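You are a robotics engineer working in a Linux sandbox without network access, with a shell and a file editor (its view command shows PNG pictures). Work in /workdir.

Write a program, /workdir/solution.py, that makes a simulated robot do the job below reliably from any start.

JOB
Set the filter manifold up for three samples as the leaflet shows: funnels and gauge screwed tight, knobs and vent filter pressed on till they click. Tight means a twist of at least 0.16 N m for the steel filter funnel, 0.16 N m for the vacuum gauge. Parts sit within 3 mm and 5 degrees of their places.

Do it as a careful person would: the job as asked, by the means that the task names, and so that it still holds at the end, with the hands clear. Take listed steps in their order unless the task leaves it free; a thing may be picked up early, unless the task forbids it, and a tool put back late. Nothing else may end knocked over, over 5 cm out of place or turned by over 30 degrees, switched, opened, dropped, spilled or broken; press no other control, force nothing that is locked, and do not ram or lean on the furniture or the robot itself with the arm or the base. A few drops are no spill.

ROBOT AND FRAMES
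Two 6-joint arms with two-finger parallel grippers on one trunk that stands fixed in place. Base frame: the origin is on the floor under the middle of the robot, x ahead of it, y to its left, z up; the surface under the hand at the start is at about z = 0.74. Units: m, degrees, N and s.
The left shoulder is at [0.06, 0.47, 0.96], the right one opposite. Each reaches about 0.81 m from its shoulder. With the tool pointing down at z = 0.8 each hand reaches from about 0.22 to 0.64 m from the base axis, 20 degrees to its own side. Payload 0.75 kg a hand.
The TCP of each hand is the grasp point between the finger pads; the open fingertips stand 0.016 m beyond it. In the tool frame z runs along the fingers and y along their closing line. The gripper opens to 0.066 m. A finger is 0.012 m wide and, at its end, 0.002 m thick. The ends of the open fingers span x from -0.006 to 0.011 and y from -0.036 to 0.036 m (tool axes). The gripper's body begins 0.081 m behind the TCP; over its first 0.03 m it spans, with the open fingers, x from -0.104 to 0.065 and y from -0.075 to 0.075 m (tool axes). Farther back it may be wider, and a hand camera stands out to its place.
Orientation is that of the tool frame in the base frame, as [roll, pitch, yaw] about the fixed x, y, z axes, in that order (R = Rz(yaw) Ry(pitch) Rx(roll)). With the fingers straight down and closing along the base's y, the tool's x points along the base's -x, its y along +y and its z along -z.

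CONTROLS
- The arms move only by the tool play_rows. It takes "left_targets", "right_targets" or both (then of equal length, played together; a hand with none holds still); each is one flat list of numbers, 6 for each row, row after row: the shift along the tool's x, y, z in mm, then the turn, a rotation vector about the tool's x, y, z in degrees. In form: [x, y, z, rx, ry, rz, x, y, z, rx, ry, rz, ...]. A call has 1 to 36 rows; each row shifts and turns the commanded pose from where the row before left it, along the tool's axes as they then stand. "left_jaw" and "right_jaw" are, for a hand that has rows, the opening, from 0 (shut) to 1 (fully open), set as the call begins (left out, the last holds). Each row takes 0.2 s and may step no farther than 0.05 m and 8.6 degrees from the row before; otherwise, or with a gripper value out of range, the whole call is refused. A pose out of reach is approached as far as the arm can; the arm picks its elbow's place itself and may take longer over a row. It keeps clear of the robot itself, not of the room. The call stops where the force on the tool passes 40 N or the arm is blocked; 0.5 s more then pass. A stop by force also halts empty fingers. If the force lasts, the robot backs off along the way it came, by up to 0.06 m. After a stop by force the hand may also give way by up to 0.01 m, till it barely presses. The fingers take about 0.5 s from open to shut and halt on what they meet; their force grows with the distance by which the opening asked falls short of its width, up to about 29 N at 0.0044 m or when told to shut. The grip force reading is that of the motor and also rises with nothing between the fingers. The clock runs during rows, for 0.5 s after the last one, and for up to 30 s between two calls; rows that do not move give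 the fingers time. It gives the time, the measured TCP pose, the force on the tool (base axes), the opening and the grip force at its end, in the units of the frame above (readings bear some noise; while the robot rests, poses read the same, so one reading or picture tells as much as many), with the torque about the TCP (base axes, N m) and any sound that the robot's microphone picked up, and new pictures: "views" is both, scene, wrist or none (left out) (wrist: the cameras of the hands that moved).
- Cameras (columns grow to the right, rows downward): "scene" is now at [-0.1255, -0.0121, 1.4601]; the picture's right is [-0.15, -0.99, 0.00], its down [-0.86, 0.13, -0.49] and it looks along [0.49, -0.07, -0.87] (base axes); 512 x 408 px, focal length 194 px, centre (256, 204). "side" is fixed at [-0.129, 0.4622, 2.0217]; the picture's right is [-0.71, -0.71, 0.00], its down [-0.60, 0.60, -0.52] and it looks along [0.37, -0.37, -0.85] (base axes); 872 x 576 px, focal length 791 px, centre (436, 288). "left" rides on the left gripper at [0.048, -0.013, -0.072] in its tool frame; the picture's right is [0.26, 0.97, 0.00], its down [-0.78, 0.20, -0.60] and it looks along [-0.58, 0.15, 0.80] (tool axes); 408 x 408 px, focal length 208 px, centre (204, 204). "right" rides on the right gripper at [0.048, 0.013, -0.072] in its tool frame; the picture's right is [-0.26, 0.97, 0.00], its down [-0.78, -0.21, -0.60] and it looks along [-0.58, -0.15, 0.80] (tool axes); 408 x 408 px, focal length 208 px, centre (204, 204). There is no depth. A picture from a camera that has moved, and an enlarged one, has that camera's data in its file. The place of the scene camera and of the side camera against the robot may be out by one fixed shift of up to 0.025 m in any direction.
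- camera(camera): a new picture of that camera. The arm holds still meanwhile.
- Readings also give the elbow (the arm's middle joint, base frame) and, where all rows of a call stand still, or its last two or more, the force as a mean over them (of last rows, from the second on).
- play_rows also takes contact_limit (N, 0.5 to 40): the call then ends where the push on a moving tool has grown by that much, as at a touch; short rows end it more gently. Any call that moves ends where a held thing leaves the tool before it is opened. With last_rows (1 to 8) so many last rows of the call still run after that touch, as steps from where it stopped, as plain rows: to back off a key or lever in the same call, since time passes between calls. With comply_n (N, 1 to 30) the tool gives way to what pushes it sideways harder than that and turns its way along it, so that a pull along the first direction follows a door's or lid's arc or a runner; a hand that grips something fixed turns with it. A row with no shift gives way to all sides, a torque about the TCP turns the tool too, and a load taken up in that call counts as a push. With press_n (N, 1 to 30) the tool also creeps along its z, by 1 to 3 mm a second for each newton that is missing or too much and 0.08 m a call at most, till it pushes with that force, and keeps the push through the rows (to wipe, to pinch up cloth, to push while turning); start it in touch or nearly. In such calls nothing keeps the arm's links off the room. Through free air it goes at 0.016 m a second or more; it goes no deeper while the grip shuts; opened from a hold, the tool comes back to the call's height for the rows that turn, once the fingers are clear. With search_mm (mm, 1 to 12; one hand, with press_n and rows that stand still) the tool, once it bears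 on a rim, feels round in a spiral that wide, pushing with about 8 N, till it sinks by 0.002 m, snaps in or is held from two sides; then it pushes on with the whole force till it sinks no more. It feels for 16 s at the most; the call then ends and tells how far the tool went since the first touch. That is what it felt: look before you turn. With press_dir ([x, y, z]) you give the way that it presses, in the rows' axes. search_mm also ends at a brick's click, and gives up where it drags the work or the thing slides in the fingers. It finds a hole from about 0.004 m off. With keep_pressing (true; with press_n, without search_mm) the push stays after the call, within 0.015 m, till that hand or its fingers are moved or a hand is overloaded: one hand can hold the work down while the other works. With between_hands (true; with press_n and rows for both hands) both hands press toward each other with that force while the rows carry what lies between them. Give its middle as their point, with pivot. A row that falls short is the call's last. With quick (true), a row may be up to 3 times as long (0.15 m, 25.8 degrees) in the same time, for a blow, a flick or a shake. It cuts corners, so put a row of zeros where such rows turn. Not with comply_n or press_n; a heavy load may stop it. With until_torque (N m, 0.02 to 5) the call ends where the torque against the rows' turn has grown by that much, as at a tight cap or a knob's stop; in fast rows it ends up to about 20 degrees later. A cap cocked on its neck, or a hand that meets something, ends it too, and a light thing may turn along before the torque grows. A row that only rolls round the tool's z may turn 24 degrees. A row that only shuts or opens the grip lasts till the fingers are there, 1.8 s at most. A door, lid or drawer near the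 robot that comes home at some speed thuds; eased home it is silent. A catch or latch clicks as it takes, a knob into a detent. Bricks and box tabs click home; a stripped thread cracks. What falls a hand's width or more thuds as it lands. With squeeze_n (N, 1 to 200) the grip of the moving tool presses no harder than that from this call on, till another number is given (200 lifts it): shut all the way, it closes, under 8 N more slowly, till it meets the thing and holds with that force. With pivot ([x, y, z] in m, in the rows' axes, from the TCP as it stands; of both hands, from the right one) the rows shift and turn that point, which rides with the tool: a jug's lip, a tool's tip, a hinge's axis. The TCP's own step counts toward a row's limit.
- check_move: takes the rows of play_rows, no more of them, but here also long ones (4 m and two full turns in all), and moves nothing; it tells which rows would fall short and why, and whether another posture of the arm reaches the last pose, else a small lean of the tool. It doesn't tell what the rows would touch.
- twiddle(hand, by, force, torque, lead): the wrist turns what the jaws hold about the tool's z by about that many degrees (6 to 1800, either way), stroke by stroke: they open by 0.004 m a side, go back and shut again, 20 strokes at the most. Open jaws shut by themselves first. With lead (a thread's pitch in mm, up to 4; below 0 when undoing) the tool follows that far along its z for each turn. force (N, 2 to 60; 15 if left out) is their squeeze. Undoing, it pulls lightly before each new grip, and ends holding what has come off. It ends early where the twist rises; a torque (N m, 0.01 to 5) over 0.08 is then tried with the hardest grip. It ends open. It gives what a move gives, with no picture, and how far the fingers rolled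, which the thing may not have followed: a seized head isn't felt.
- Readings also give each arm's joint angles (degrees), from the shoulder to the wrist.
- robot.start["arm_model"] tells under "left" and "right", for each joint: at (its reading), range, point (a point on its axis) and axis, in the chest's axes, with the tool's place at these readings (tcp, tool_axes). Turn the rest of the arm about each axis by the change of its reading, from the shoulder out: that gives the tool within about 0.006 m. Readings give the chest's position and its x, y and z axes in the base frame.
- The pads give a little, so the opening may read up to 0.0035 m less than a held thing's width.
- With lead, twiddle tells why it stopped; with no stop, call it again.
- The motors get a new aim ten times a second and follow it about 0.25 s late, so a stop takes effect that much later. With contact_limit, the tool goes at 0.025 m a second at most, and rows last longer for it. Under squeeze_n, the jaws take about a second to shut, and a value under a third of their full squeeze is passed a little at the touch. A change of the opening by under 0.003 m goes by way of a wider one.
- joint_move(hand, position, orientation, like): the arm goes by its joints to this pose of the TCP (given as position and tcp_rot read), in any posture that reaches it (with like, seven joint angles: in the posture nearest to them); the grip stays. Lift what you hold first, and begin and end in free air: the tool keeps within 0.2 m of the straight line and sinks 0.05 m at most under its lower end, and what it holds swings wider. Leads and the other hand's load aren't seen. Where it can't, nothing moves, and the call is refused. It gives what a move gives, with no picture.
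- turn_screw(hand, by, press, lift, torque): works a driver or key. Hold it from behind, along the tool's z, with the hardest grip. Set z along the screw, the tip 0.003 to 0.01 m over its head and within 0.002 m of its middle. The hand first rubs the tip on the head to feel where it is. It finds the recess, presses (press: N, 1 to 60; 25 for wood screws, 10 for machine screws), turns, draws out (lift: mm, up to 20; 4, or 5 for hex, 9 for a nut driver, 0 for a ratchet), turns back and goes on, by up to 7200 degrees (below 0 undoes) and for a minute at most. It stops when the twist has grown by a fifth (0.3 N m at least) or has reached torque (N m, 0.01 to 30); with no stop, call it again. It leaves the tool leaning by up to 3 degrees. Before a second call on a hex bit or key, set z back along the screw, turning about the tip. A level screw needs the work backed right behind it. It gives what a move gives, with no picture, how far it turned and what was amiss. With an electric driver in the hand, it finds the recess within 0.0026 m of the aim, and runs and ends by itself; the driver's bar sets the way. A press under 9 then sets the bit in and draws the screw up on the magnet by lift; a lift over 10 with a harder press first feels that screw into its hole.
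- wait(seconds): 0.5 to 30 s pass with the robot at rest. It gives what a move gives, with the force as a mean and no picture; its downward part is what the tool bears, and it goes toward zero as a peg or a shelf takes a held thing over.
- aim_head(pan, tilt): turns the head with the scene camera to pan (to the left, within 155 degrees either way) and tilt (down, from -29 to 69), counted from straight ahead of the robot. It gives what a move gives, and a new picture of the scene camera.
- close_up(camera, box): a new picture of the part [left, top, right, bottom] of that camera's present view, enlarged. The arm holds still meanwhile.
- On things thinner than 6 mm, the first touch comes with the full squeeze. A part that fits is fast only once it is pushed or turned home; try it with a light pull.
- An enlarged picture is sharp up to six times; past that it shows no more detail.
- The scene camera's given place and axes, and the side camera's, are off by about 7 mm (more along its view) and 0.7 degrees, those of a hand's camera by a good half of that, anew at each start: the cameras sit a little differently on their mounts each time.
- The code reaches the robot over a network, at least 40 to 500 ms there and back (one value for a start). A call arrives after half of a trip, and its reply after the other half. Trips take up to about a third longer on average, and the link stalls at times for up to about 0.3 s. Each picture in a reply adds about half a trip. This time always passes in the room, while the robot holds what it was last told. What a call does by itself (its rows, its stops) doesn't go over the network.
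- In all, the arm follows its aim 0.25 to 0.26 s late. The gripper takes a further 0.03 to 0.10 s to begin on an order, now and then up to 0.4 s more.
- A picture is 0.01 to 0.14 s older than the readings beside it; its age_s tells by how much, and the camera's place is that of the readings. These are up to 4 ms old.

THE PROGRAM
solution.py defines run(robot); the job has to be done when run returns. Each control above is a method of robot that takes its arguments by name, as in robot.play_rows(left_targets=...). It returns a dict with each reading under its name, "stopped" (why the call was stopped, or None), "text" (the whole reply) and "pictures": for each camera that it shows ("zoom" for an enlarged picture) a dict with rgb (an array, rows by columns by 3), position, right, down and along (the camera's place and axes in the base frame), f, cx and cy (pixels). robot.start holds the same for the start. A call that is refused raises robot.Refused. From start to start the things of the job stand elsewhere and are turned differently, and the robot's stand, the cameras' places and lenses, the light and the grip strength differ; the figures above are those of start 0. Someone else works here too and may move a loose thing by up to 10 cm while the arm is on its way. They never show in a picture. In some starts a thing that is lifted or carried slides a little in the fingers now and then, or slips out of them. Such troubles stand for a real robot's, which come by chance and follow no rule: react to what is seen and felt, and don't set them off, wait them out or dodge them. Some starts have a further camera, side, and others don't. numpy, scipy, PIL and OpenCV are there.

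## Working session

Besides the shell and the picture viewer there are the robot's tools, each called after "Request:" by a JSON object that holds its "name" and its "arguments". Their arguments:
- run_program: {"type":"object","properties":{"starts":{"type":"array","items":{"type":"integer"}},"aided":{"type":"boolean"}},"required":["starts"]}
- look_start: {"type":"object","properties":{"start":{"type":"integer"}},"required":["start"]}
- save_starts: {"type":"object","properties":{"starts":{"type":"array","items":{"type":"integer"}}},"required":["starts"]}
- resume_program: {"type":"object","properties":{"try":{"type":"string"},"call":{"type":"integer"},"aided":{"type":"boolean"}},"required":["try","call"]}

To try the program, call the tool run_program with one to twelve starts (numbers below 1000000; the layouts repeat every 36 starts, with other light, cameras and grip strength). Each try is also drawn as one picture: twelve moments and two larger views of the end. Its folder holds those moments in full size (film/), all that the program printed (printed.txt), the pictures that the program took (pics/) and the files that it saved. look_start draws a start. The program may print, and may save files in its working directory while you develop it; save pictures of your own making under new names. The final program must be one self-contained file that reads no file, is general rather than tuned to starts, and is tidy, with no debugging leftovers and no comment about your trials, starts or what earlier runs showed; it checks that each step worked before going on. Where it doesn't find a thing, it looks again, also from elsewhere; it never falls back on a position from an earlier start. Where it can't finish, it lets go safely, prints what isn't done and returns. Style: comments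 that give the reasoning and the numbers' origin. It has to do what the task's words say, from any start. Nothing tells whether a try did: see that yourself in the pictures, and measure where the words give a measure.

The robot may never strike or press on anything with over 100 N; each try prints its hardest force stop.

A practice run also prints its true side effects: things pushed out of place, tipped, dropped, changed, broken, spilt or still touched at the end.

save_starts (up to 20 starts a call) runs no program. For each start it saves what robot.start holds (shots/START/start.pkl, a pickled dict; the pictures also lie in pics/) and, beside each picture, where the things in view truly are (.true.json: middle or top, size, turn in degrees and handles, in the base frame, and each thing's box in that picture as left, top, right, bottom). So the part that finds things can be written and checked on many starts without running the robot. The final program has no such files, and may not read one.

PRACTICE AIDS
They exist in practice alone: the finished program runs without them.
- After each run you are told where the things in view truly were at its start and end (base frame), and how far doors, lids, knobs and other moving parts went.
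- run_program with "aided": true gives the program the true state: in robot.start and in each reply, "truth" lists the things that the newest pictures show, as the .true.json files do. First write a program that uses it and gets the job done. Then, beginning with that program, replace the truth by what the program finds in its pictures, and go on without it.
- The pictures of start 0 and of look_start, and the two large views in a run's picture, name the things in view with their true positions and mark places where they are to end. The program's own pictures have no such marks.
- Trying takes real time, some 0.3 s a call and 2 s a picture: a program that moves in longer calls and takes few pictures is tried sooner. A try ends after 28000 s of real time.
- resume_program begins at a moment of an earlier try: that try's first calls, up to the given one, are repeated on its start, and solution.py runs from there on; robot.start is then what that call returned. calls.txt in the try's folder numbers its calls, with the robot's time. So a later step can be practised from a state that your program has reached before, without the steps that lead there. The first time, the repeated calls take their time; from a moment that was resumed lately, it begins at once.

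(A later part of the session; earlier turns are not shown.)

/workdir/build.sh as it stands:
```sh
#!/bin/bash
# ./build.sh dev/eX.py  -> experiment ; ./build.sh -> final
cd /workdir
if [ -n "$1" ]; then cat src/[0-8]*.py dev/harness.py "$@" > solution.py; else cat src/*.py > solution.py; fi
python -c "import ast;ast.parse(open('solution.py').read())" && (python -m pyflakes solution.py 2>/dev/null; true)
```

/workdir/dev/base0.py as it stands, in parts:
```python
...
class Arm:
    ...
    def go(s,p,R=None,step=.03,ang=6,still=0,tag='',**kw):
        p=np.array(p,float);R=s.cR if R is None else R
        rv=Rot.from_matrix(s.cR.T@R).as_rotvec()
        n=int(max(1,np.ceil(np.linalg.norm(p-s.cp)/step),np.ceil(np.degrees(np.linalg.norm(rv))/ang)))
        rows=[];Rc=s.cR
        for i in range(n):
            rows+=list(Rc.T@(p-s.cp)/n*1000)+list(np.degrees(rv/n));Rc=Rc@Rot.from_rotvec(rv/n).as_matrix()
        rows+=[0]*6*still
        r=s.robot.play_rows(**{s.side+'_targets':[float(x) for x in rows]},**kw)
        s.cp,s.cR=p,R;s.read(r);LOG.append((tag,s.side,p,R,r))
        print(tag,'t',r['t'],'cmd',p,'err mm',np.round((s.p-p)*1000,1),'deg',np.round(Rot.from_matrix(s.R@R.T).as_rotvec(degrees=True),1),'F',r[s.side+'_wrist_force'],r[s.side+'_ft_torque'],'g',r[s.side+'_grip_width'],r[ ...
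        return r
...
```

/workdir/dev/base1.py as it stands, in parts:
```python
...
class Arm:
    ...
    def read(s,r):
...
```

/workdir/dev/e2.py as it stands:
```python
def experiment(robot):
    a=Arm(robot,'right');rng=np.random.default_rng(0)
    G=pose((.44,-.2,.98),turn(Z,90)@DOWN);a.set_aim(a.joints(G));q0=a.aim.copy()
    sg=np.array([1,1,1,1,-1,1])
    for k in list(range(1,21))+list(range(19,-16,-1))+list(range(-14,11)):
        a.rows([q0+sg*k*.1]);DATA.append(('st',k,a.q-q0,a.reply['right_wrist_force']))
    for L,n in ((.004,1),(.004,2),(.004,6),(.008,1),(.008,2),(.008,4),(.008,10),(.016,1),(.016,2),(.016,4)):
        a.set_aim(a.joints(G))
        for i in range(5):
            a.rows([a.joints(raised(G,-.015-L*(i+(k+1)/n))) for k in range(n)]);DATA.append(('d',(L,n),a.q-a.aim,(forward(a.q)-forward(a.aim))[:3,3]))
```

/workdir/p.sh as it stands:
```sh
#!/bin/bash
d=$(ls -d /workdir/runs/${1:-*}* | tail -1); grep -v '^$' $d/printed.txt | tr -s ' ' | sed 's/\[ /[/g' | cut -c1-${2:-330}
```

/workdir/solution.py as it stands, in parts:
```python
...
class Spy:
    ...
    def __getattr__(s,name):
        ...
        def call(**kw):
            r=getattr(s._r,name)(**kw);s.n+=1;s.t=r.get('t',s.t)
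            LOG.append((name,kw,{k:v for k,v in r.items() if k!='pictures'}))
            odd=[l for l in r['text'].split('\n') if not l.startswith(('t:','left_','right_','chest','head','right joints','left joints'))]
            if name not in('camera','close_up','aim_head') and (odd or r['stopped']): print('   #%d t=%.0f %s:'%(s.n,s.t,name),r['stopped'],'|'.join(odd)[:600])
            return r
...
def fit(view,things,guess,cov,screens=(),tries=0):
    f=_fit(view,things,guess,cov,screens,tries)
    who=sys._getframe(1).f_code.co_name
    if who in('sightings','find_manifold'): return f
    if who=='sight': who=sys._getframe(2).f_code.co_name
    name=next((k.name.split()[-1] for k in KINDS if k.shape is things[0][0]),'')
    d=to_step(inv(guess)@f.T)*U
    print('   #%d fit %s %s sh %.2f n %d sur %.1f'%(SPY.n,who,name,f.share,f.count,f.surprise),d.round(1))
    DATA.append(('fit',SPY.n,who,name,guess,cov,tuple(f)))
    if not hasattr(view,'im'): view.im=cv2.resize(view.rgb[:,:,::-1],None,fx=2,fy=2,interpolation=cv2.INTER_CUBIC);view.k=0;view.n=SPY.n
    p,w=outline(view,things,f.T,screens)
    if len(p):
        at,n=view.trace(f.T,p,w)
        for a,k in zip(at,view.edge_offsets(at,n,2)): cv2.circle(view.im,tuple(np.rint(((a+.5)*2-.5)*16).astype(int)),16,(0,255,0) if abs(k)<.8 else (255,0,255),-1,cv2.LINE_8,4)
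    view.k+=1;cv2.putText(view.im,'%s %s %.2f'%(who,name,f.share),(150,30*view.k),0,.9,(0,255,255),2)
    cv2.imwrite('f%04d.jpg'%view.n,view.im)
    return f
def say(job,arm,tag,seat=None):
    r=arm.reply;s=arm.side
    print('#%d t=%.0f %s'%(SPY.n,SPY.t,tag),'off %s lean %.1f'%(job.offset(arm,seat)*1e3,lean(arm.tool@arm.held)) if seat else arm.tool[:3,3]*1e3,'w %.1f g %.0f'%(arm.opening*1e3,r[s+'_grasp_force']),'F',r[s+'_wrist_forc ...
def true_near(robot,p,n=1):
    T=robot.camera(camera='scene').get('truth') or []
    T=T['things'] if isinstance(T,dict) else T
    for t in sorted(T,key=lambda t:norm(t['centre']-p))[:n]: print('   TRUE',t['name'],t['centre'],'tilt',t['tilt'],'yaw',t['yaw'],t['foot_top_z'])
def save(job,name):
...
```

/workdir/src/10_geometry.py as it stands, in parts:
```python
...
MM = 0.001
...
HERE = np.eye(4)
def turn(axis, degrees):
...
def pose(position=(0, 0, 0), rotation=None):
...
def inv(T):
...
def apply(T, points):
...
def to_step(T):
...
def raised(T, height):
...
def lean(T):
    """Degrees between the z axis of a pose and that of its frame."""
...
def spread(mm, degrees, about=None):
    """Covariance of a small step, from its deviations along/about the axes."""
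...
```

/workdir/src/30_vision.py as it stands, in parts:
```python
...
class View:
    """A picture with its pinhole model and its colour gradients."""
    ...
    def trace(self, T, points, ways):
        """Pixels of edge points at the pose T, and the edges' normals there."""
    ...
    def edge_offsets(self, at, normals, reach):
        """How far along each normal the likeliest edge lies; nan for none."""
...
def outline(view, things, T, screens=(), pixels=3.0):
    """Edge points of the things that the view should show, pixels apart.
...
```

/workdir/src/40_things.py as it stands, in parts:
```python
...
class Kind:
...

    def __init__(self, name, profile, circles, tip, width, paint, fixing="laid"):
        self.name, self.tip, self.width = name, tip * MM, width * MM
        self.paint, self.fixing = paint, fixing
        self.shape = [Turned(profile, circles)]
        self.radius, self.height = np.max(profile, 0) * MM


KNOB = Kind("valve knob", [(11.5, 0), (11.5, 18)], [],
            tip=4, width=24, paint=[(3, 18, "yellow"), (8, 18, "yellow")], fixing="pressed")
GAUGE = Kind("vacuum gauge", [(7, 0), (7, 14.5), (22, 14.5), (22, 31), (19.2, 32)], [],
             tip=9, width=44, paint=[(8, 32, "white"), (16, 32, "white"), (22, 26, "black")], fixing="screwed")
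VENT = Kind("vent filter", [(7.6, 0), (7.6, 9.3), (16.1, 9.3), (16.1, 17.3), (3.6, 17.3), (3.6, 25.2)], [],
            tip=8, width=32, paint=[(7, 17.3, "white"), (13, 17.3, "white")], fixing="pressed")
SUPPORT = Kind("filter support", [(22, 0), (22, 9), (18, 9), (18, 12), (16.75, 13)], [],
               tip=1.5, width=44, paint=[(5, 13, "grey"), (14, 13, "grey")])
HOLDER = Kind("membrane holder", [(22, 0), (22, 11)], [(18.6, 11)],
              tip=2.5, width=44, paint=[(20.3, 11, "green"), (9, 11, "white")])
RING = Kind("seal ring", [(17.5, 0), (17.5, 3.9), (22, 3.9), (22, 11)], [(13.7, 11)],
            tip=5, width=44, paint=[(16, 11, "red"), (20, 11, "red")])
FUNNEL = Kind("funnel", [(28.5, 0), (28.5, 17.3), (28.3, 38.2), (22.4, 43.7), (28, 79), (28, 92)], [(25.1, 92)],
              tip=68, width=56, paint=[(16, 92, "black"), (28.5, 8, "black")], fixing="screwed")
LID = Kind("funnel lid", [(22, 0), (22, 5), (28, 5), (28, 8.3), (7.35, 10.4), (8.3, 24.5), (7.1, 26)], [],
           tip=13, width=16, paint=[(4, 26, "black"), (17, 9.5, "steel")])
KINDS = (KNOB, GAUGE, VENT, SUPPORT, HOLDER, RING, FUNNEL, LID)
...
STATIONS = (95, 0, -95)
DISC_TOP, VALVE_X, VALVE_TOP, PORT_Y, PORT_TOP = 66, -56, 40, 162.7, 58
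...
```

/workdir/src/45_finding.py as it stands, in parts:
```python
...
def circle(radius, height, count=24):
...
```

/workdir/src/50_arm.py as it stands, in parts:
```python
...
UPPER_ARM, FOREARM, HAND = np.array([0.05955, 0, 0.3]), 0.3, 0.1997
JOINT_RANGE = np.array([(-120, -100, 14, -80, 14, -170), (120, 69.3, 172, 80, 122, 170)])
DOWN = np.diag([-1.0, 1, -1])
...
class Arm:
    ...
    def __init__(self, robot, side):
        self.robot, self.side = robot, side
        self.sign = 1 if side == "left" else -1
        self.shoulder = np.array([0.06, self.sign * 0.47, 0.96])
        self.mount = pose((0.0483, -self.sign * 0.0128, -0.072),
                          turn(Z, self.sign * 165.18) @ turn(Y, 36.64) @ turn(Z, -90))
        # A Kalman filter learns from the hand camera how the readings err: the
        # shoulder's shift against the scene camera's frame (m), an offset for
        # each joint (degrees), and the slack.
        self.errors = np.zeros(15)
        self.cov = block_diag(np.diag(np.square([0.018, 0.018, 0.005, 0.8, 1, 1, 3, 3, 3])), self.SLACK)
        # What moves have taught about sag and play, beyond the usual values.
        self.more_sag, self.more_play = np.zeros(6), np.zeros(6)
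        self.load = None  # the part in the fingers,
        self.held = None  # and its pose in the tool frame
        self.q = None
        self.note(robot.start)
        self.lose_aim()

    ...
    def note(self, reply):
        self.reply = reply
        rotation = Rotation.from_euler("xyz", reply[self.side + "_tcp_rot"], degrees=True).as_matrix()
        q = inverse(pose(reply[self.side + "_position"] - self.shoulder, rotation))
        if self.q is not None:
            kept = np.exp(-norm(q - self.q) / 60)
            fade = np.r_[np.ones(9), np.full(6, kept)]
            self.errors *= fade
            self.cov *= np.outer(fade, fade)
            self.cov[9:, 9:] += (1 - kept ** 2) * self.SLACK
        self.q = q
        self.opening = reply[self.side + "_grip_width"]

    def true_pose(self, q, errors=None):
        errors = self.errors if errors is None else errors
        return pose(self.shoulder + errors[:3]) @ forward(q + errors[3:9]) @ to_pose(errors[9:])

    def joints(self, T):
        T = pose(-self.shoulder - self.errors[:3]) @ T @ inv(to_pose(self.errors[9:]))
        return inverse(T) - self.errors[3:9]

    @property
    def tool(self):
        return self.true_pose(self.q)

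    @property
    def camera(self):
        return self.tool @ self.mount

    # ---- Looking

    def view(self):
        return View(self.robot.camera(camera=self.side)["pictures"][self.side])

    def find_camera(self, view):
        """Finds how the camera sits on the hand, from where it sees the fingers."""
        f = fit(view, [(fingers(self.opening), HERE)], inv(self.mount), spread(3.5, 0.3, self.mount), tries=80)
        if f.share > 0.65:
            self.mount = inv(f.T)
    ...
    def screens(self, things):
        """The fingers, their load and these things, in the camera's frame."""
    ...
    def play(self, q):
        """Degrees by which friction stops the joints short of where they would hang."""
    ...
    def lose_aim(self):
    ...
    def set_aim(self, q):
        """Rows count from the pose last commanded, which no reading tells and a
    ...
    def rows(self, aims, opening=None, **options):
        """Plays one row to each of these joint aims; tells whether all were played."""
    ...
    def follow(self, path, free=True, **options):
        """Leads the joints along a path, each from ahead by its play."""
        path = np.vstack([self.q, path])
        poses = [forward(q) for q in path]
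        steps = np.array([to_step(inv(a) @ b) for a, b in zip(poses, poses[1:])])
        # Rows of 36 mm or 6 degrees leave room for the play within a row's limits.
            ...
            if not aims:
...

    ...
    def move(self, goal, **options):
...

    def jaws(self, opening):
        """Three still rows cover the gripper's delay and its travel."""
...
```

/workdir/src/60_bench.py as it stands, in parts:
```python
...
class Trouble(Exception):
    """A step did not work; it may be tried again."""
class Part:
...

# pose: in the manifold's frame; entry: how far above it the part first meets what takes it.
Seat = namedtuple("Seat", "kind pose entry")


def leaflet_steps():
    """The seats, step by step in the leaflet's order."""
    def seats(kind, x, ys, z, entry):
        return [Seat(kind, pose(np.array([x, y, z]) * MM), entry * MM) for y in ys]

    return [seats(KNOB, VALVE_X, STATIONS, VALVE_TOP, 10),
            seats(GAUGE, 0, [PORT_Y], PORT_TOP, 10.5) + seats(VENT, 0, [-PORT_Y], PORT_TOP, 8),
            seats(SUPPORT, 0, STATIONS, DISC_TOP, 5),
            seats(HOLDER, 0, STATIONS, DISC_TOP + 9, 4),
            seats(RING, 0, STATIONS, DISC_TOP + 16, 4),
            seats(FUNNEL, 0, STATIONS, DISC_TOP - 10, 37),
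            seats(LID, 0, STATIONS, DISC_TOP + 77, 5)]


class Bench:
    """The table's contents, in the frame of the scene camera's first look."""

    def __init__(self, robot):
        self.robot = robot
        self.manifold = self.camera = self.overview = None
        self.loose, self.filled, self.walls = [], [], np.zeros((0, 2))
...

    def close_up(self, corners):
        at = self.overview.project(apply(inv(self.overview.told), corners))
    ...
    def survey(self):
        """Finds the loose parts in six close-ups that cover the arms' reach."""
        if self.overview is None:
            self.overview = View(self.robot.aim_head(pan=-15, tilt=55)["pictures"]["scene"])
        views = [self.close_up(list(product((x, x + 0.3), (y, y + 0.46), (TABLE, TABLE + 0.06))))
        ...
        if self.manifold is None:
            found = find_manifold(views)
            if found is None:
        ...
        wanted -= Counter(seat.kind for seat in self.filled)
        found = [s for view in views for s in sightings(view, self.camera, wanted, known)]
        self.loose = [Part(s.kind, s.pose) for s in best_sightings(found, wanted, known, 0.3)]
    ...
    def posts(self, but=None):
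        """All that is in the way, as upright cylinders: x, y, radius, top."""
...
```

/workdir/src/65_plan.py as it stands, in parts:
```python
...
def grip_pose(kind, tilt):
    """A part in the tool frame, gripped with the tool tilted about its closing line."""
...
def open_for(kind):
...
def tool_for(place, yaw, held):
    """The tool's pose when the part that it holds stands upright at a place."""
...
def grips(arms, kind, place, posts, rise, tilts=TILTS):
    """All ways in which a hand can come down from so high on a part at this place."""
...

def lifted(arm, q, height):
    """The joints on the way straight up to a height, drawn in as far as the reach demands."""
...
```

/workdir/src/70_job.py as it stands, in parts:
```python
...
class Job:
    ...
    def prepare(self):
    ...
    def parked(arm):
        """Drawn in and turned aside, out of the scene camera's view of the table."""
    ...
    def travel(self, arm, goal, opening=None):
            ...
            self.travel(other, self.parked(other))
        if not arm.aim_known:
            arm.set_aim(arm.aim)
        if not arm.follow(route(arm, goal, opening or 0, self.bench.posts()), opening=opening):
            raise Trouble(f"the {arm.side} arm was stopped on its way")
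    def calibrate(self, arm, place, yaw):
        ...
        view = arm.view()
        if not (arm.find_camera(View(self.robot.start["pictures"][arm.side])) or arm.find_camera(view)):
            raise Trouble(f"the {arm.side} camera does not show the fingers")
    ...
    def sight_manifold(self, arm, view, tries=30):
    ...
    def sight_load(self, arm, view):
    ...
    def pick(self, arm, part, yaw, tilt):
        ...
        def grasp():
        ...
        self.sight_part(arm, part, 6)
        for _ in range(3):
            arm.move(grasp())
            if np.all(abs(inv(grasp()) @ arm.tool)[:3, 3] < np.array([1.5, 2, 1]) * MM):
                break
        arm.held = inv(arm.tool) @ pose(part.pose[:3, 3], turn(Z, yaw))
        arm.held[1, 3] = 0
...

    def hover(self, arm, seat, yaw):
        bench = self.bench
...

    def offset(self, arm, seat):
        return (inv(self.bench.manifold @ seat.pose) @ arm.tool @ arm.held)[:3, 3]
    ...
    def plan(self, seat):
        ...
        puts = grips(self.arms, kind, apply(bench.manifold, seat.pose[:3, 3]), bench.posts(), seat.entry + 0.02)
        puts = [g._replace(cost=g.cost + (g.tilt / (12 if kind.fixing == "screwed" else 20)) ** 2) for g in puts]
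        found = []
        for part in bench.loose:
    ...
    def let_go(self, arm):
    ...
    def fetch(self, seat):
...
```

```bash
cd /workdir && ./p.sh 013 200
```

```text
#1 t=294 start [432.8 -38.8 822.6] w 42.3 g 23 F [-1.8, -0.7, -0.1] M [0.13, -0.05, 0.02] e [0.03 1.44 0.29 -0.07 0.23 0.16]
#2 t=303 until q5 130.5 [434.1 -36.6 822. ] w 42.3 g 23 F [1.3, 2.1, -0.1] M [0.06, 0.19, 0.35] e [0.02 1.66 0. 0.1 -0.27 -0.9 ]
#3 t=304 relax q5 130.5 [434.1 -36.6 822. ] w 42.3 g 23 F [1.0, 2.0, -1.0] M [0.06, 0.13, 0.34] e [0.02 1.66 0. 0.1 -0.27 -0.9 ]
#4 t=305 more q5 131.3 [434.1 -36.6 822. ] w 42.3 g 23 F [2.1, 1.7, 0.3] M [0.08, 0.15, 0.35] e [0.02 1.62 0.08 0.09 -0.35 -1.1 ]
#5 t=306 more q5 132.4 [434.1 -36.6 822. ] w 42.3 g 23 F [3.0, 0.9, 0.5] M [0.07, 0.12, 0.35] e [0.03 1.71 -0.11 0.07 -0.17 -0.98]
#6 t=308 more q5 133.4 [434.2 -36.6 822. ] w 42.3 g 23 F [2.3, 2.4, 0.1] M [0.11, -0.01, 0.34] e [0.02 1.69 -0.05 0.06 -0.24 -0.98]
#7 t=309 more q5 134.5 [434.2 -36.6 822. ] w 42.3 g 23 F [0.7, 2.1, -0.4] M [0.13, -0.19, 0.34] e [0.03 1.63 0.05 0.05 -0.34 -0.88]
#8 t=310 more q5 136.5 [434.2 -36.5 822. ] w 42.3 g 23 F [1.8, 2.2, 1.0] M [0.12, -0.17, 0.34] e [0.06 1.64 0.03 -0.04 -0.35 -0.92]
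#9 t=312 more q5 137.9 [434.2 -36.7 821.9] w 42.3 g 23 F [1.2, 1.7, 0.7] M [0.13, -0.14, 0.55] e [0.1 1.7 -0.07 -0.2 -0.22 -1.54]
#10 t=313 more q5 140.9 [434. -37.2 822.3] w 42.3 g 22 F [1.8, 1.2, 0.3] M [0.1, -0.01, 0.76] e [0.14 1.56 0.13 -0.36 -0.23 -1.57]
#11 t=314 more q5 144.5 [434.1 -37. 822.3] w 42.3 g 23 F [4.7, 3.2, 0.0] M [-0.03, -0.03, 0.78] e [0.15 1.62 0. -0.37 -0.17 -1.95]
#12 t=315 more q5 150.9 [434.2 -36.7 822.6] w 42.7 g 23 F [2.6, 1.7, 0.1] M [0.09, -0.15, 0.67] e [0.14 1.63 -0.07 -0.32 -0.17 -1.57]
#13 t=317 more q5 159.3 [434.3 -38. 822.1] w 42.3 g 23 F [4.7, 4.0, 1.0] M [-0.02, 0.03, 0.58] e [0.05 1.65 -0.01 -0.32 0. -1.16]
#14 t=318 more q5 166.6 [434.4 -37.8 821.9] w 42.7 g 23 F [6.0, 4.4, 1.1] M [0.0, 0.04, 0.92] e [0.05 1.55 0.21 -0.3 -0.29 -1.87]
#15 t=319 more q5 174.0 [434.5 -37.6 821.8] w 42.7 g 23 F [2.6, 1.6, 0.0] M [-0.05, -0.17, 0.6] e [0.02 1.45 0.45 -0.19 -0.59 -2.43]
 TRUE steel filter support [0.395, 0.056, 0.746] tilt 0 yaw 20.0 [0.74, 0.753]
#18 t=321 back q5 173.9 [434.5 -37.6 821.8] w 42.7 g 23 F [1.4, 1.8, 0.8] M [0.04, 0.08, -0.27] e [-0. 1.35 0.49 0. 0.01 0.9 ]
#19 t=323 back q5 172.7 [434.6 -37.6 821.7] w 42.7 g 23 F [1.5, 2.2, 3.5] M [-0.08, 0.04, -0.34] e [-0.02 1.32 0.56 0.03 -0.08 0.67]
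#20 t=324 back q5 171.2 [434.5 -37.6 821.8] w 42.7 g 24 F [-1.9, -0.5, -0.2] M [0.03, -0.08, -0.37] e [0.01 1.25 0.69 -0.04 -0.19 1.21]
#21 t=325 back q5 169.0 [434.5 -37.6 821.8] w 42.7 g 23 F [-1.2, -1.2, -0.2] M [0.02, -0.09, -0.34] e [0. 1.34 0.51 -0.01 -0.01 1. ]
#22 t=326 back q5 166.1 [434.4 -37.6 821.8] w 42.7 g 23 F [-1.7, -0.7, 0.0] M [0.03, -0.12, -0.33] e [0.03 1.32 0.55 -0.06 -0.03 1.13]
#23 t=328 back q5 161.8 [434.4 -37.6 821.8] w 42.7 g 23 F [0.7, 0.1, 0.6] M [0.02, -0.09, -0.29] e [0.02 1.27 0.64 -0.05 -0.12 0.82]
#24 t=329 back q5 155.5 [434.4 -37.5 821.8] w 42.7 g 23 F [2.7, 3.3, 3.0] M [-0.12, -0.02, -0.2] e [-0.02 1.14 0.9 0.1 -0.39 0.54]
#25 t=330 back q5 147.5 [434.2 -37.6 821.9] w 42.7 g 23 F [-1.4, -1.0, 0.4] M [0.06, -0.16, -0.1] e [0.03 1.19 0.79 -0.01 -0.22 0.51]
 TRUE steel filter support [0.395, 0.056, 0.746] tilt 0 yaw 20.0 [0.74, 0.753]
real 34 cpu 1 robot 330.2 calls 26
```

```bash
cd /workdir && python - <<'E'
s=open('src/40_things.py').read()
s=s.replace('''[(7, 0), (7, 14.5), (22, 14.5), (22, 31), (19.2, 32)], [],
             tip=9, width=44, paint=[(8, 32, "white"), (16, 32, "white"), (22, 26, "black")]''','''[(7, 0), (7, 11.5), (22, 11.5), (22, 28), (19.2, 29)], [],
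             tip=7, width=44, paint=[(8, 29, "white"), (16, 29, "white"), (22, 23, "black")]''')
s=s.replace('''[(7.6, 0), (7.6, 9.3), (16.1, 9.3), (16.1, 17.3), (3.6, 17.3), (3.6, 25.2)], [],
            tip=8, width=32, paint=[(7, 17.3, "white"), (13, 17.3, "white")]''','''[(7.6, 0), (7.6, 11.5), (16, 11.5), (16, 19.5), (3.6, 19.5), (3.6, 27.4)], [],
            tip=10, width=32, paint=[(7, 19.5, "white"), (13, 19.5, "white")]''')
open('src/40_things.py','w').write(s)

s=open('src/60_bench.py').read()
a=s.index('# pose: in the manifold');b=s.index('class Bench')
s=s[:a]+'''# pose: in the manifold's frame; entry: how far above it the part first meets
# what takes it; thread: how far above it the part rests before it is turned.
Seat = namedtuple("Seat", "kind pose entry thread")


def leaflet_steps():
    """The seats, step by step in the leaflet's order."""
    def seats(kind, x, ys, z, entry, thread=0):
        return [Seat(kind, pose(np.array([x, y, z]) * MM), entry * MM, thread * MM) for y in ys]

    return [seats(KNOB, VALVE_X, STATIONS, VALVE_TOP, 9.5),
            seats(GAUGE, 0, [PORT_Y], PORT_TOP, 10.5, 6) + seats(VENT, 0, [-PORT_Y], PORT_TOP, 7.5),
            seats(SUPPORT, 0, STATIONS, DISC_TOP, 5.5),
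            seats(HOLDER, 0, STATIONS, DISC_TOP + 9, 4),
            seats(RING, 0, STATIONS, DISC_TOP + 16, 4),
            seats(FUNNEL, 0, STATIONS, DISC_TOP - 8, 35, 6),
            seats(LID, 0, STATIONS, DISC_TOP + 78, 6)]


'''+s[b:]
open('src/60_bench.py','w').write(s)

s=open('src/50_arm.py').read()
s=s.replace("-170), (120, 69.3, 172, 80, 122, 170)","-165), (120, 69.3, 172, 80, 122, 165)")
s=s.replace("        self.q = None\n","        self.q, self.heard = None, \"\"\n")
s=s.replace("        self.reply = reply\n","        self.reply = reply\n        self.heard += str(reply.get(\"heard\", \"\"))\n")
s=s.replace('''    def jaws(self''','''    def steer(self, goal, within, **options):
        """Friction makes small moves miss by a millimetre or so; this goes on till
        the miss is within so many mm, sideways and in height."""
        for _ in range(4):
            if not self.move(goal, **options):
                raise Trouble(f"the {self.side} hand was stopped")
            miss = (self.tool - goal)[:3, 3] / MM
            if norm(miss[:2]) < within[0] and abs(miss[2]) < within[1]:
                break

    def press(self, newtons, rows):
        """Pushes straight down, then eases off where the tool has got to."""
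        self.rows([self.aim] * rows, press_n=newtons, press_dir=(-self.tool[2, :3]).tolist())
        self.relax()

    def relax(self):
        self.lose_aim()
        self.set_aim(self.aim)

    def jaws(self''')
s=s.replace('''        """Leads the joints along a path, each from ahead by its play."""
''','''        """Leads the joints along a path, each from ahead by its play."""
        if not self.aim_known:
            self.relax()
''')
open('src/50_arm.py','w').write(s)

s=open('src/65_plan.py').read()
s=s.replace('''def lifted(''','''def stroke(found, grip):
    """The lowest and the highest yaw to which the hand can turn from this grip."""
    yaws = {g.yaw % 360 for g in found if g[1:3] == grip[1:3]}
    return [next((yaw for yaw in range(grip.yaw, grip.yaw + 22 * step, step) if (yaw + step) % 360 not in yaws), grip.yaw)
            for step in (-15, 15)]


def lifted(''')
open('src/65_plan.py','w').write(s)

s=open('src/70_job.py').read()
s=s.replace('''        if not arm.aim_known:
            arm.set_aim(arm.aim)
''','')
s=s.replace('''        for _ in range(3):
            arm.move(grasp())
            if np.all(abs(inv(grasp()) @ arm.tool)[:3, 3] < np.array([1.5, 2, 1]) * MM):
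                break
''','''        arm.steer(grasp(), (1.5, 1))
''')
a=s.index('    def hover');b=s.index('    def offset')
s=s[:a]+'''    def lower(self, arm, seat, yaw):
        """Lines the load up over its seat by sight and lets it down."""
        def goal(height):
            return tool_for(apply(self.bench.manifold, seat.pose[:3, 3]) + Z * height, yaw, arm.held)

        def look():
            view = arm.view()
            self.sight_load(arm, view)
            self.sight_manifold(arm, view)

        self.travel(arm, arm.joints(goal(seat.entry + 0.02)))
        for _ in range(3):
            look()
            arm.move(goal(seat.entry + 0.005))
            look()
            arm.steer(goal(seat.entry + 0.0015), (0.8, 1.5))
            if seat.entry - seat.thread > 0.015:
                arm.steer(goal(seat.thread + 0.005), (0.8, 2), free=False)
            arm.move(goal(seat.thread - 0.002), free=False)
            if self.offset(arm, seat)[2] > seat.thread + 0.0015:
                arm.press(5, 6)
            if self.offset(arm, seat)[2] < seat.thread + 0.002:
                return
            arm.move(goal(seat.entry + 0.012), free=False)
        raise Trouble(f"the {seat.kind.name} does not go onto its seat")

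    def press_home(self, arm, seat):
        """The microphone can miss the click; then a light pull tells whether the part is fast."""
        for newtons in (10, 14, 17):
            arm.press(newtons, 5)
            if arm.heard.rfind("snap") > arm.heard.rfind("pop"):
                return
            home = arm.tool
            arm.move(raised(home, 0.004), free=False)
            if arm.tool[2, 3] < home[2, 3] + 0.0015:
                arm.relax()
                return
            arm.move(home, free=False)
        raise Trouble(f"the {seat.kind.name} does not click home")

    def screw_home(self, arm, seat, grip):
        """Turns about the thread's own axis, so that a tilted hand can do it too."""
        kind, yaw = seat.kind, grip.yaw
        axis = apply(self.bench.manifold, seat.pose[:3, 3])
        last, first = stroke(grips([arm], kind, axis, self.bench.posts(), seat.thread, [grip.tilt]), grip)
        turned = 0

        def arc(start, end, height, sink):
            return [arm.joints(tool_for(axis + Z * (height - t * sink), start + t * (end - start), arm.held))
                    for t in np.linspace(0, 1, 2 + abs(end - start) // 4)]

        while turned < 1800:
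            height = self.offset(arm, seat)[2]
            whole = arm.follow(arc(yaw, last, height - 0.003, kind.pitch * (yaw - last) / 360),
                               free=False, until_torque=0.25)
            turned += yaw - last
            if (not whole or arm.twist > 0.25) and self.is_tight(arm, axis):
                return
            if not arm.aim_known:
                arm.relax()
            now = np.degrees(np.arctan2(*(arm.tool @ arm.held)[1::-1, 0]))
            now = int(last + (now - last + 15) % 360 - 15)
            turned -= now - last
            height = max(0, seat.thread - kind.pitch * turned / 360)
            arm.jaws(open_for(kind))
            arm.held, yaw = grip_pose(kind, grip.tilt), first
            arm.follow(arc(now, first, height, 0))
            arm.steer(tool_for(axis + Z * height, first, arm.held), (1, 1.5))
            arm.jaws(0)
        raise Trouble(f"the {kind.name} does not get tight")

    def is_tight(self, arm, axis):
        goal = pose(axis, turn(Z, -5)) @ pose(-axis) @ arm.tool
        arm.move(goal, free=False)
        return arm.twist > 0.3

    def inspect(self, arm, seat):
        bench, view = self.bench, arm.view()
        part = Part(seat.kind, bench.manifold @ seat.pose)
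        bench.loose.append(part)
        self.sight_manifold(arm, view)
        bench.loose.remove(part)
        place = bench.manifold @ seat.pose
        f = fit(view, [(seat.kind.shape, HERE)], inv(arm.camera) @ place, spread(1.5, 2), arm.screens([]), 6)
        return inv(place) @ arm.camera @ f.T

    def install(self, seat):
        grip = self.fetch(seat)
        arm = grip.arm
        arm.heard = ""
        self.lower(arm, seat, grip.yaw)
        if seat.kind.fixing == "pressed":
            self.press_home(arm, seat)
        if seat.kind.fixing == "screwed":
            self.screw_home(arm, seat, grip)
            arm.relax()
        self.let_go(arm)
        self.inspect(arm, seat)
        self.bench.filled.append(seat)

'''+s[b:]
s=s.replace('''        puts = [g._replace(cost=g.cost + (g.tilt / (12 if kind.fixing == "screwed" else 20)) ** 2) for g in puts]
''','''        puts = [g._replace(cost=g.cost + (g.tilt / 20) ** 2) for g in puts]
        if kind.fixing == "screwed":
            puts = [g._replace(cost=g.cost + (g.tilt / 15) ** 2 + 90 / (g.yaw - stroke(puts, g)[0] + 15)) for g in puts]
''')
open('src/70_job.py','w').write(s)

s=open('src/50_arm.py').read()
s=s.replace('''    # ---- Looking
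''','''    @property
    def twist(self):
        """The torque that resists a clockwise turn, seen from above."""
        return -np.dot(self.reply[self.side + "_ft_torque"], self.tool[:3, 2])

    # ---- Looking
''')
open('src/50_arm.py','w').write(s)
s=open('src/40_things.py').read()
s=s.replace('fixing="laid"):','fixing="laid", pitch=0):').replace("self.paint, self.fixing = paint, fixing","self.paint, self.fixing, self.pitch = paint, fixing, pitch * MM")
s=s.replace('(22, 23, "black")], fixing="screwed")','(22, 23, "black")], fixing="screwed", pitch=2)').replace('(28.5, 8, "black")], fixing="screwed")','(28.5, 8, "black")], fixing="screwed", pitch=3)')
open('src/40_things.py','w').write(s)
E
cat > dev/harness.py <<'E'

import pickle,traceback,time as _time,sys
np.set_printoptions(precision=1,suppress=True,linewidth=200)
U=np.array([1e3,1e3,1e3,57.3,57.3,57.3]);I=np.eye(4)
LOG=[];DATA=[]
class Spy:
    def __init__(s,robot): s._r=robot;s.start=robot.start;s.Refused=robot.Refused;s.n=0;s.t=0;s.truth=None
    def __getattr__(s,name):
        if name.startswith('_'): raise AttributeError(name)
        def call(**kw):
            r=getattr(s._r,name)(**kw);s.n+=1;s.t=r.get('t',s.t);s.truth=r.get('truth')
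            LOG.append((name,kw,{k:v for k,v in r.items() if k!='pictures'}))
            odd=[l for l in r['text'].split('\n') if not l.startswith(('t:','left_','right_','chest','head','right joints','left joints'))]
            if name not in('camera','close_up','aim_head') and (odd or r['stopped']): print('   #%d t=%.0f %s:'%(s.n,s.t,name),r['stopped'] and 'STOP','|'.join(odd)[:400])
            return r
        return call
def run(robot):
    global SPY
    SPY=Spy(robot);t0=_time.time()
    try: experiment(SPY)
    except BaseException: print('CRASH');traceback.print_exc(file=sys.stdout)
    print('real',round(_time.time()-t0),'cpu',round(_time.process_time()),'robot',SPY.t,'calls',SPY.n)
    pickle.dump((LOG,DATA),open('log.pkl','wb'))
    print('\n'*3000)
def short(k): return 'vent' if k is VENT else k.name.split()[-1]
_fit=fit
def fit(view,things,guess,cov,screens=(),tries=0):
    f=_fit(view,things,guess,cov,screens,tries)
    who=sys._getframe(1).f_code.co_name
    if who in('sightings','find_manifold'): return f
    if who=='sight': who=sys._getframe(2).f_code.co_name
    name=next((short(k) for k in KINDS if k.shape is things[0][0]),'')
    d=to_step(inv(guess)@f.T)*U
    print('   #%d fit %s %s sh %.2f n %d sur %.1f'%(SPY.n,who,name,f.share,f.count,f.surprise),d.round(1))
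    DATA.append(('fit',SPY.n,who,name,guess,cov,tuple(f)))
    if not hasattr(view,'im'): view.im=cv2.resize(view.rgb[:,:,::-1],None,fx=2,fy=2,interpolation=cv2.INTER_CUBIC);view.k=0;view.n=SPY.n
    p,w=outline(view,things,f.T,screens)
    if len(p):
        at,n=view.trace(f.T,p,w)
        for a,k in zip(at,view.edge_offsets(at,n,2)): cv2.circle(view.im,tuple(np.rint(((a+.5)*2-.5)*16).astype(int)),16,(0,255,0) if abs(k)<.8 else (255,0,255),-1,cv2.LINE_8,4)
    view.k+=1;cv2.putText(view.im,'%s %s %.2f'%(who,name,f.share),(150,30*view.k),0,.9,(0,255,255),2)
    cv2.imwrite('f%04d.jpg'%view.n,view.im)
    return f
def say(job,arm,tag,seat=None):
    r=arm.reply;s=arm.side
    print('#%d t=%.0f %s'%(SPY.n,SPY.t,tag),'off %s lean %.1f'%(job.offset(arm,seat)*1e3,lean(arm.tool@arm.held)) if seat else arm.tool[:3,3]*1e3,'w %.1f g %.0f'%(arm.opening*1e3,r[s+'_grasp_force']),'F',r[s+'_wrist_force'],'tw %.2f'%arm.twist)
def true_near(p,n=1):
    for t in sorted(SPY.truth or [],key=lambda t:norm(t['centre']-p))[:n]: print('   TRUE',t['name'],t['centre'],'tilt',t['tilt'],'yaw',t['yaw'],t['foot_top_z'])
def after(cls,name,fn):
    old=getattr(cls,name)
    def new(*a,**k):
        r=old(*a,**k);fn(r,*a,**k);return r
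    setattr(cls,name,new)
def save(job,name):
    b=job.bench;S=[s for st in leaflet_steps() for s in st]
    pickle.dump(dict(arms=[{k:v for k,v in a.__dict__.items() if k not in('robot','reply','load')}|dict(load=a.load and KINDS.index(a.load.kind)) for a in job.arms],
      bench={k:v for k,v in b.__dict__.items() if k not in('robot','loose','filled','overview')},ov={k:getattr(b.overview,k) for k in('f','centre','size','told')},
      loose=[(KINDS.index(p.kind),p.pose) for p in b.loose],filled=[next(i for i,s in enumerate(S) if s.kind is f.kind and np.allclose(s.pose[:2],f.pose[:2])) for f in b.filled]),open(name+'.pkl','wb'))
def restore(robot,blob):
    import base64,zlib
    d=pickle.loads(zlib.decompress(base64.b64decode(blob)));job=Job(robot);S=[s for st in leaflet_steps() for s in st]
    for a,s in zip(job.arms,d['arms']):
        a.__dict__.update(s);a.load=None if s['load'] is None else Part(KINDS[s['load']],I)
    b=job.bench;b.__dict__.update(d['bench']);b.overview=View.__new__(View);b.overview.__dict__.update(d['ov'])
    b.loose=[Part(KINDS[k],T) for k,T in d['loose']];b.filled=[S[i] for i in d['filled']]
    return job
after(Job,'plan',lambda r,job,seat:print('#%d t=%.0f PLAN %s y%.0f cost %.1f %s%d yaw %d->%d'%(SPY.n,SPY.t,short(seat.kind),seat.pose[1,3]*1e3,r[0],r[1].arm.side[0].upper(),r[1].tilt,r[1].yaw,r[2].yaw),r[4].pose[:2,3]*1e3,'' if r[3] is None else 'via %s'%(r[3][:2]*1e3)))
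after(Job,'lower',lambda r,job,arm,seat,yaw:say(job,arm,'LOWERED '+short(seat.kind),seat))
after(Job,'press_home',lambda r,job,arm,seat:say(job,arm,'PRESSED '+arm.heard,seat))
after(Job,'is_tight',lambda r,job,arm,axis:say(job,arm,'TIGHT? %s'%r))
after(Job,'screw_home',lambda r,job,arm,seat,grip:say(job,arm,'SCREWED',seat))
E
cat > dev/e7.py <<'E'
def experiment(robot):
    job=Job(robot);job.prepare();b=job.bench
    print('found',len(b.loose),[short(k) for k in KINDS if sum(p.kind is k for p in b.loose)<(1 if k in(VENT,GAUGE) else 3)])
    for step in leaflet_steps():
        for seat in step:
            save(job,'s%04d'%SPY.n)
            if seat.kind in(HOLDER,RING,FUNNEL,LID) and not any(f.kind is KINDS[KINDS.index(seat.kind)-1] and f.pose[1,3]==seat.pose[1,3] for f in b.filled): continue
            for attempt in range(3):
                try:
                    job.install(seat);break
                except Trouble as e:
                    print('#%d t=%.0f TROUBLE'%(SPY.n,SPY.t),e)
                    for a in job.arms:
                        a.view();say(job,a,a.side)
                        if a.load and a.opening>.005: print('GIVE UP');return
                        a.load=None
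                        if not a.aim_known: a.relax()
                        if a.opening<.005: a.jaws(.03)
                    for a in job.arms: job.travel(a,job.parked(a))
                    robot.camera(camera='scene')
                    for t in SPY.truth or []:
                        if t['tilt']>4: print('   TILTED',t)
                    b.survey()
                    if 'in sight' in str(e): break
    for a in job.arms: job.travel(a,job.parked(a))
    robot.camera(camera='scene');print('FILLED',len(b.filled))
E
./build.sh dev/e7.py
```

```text
(no output)
```

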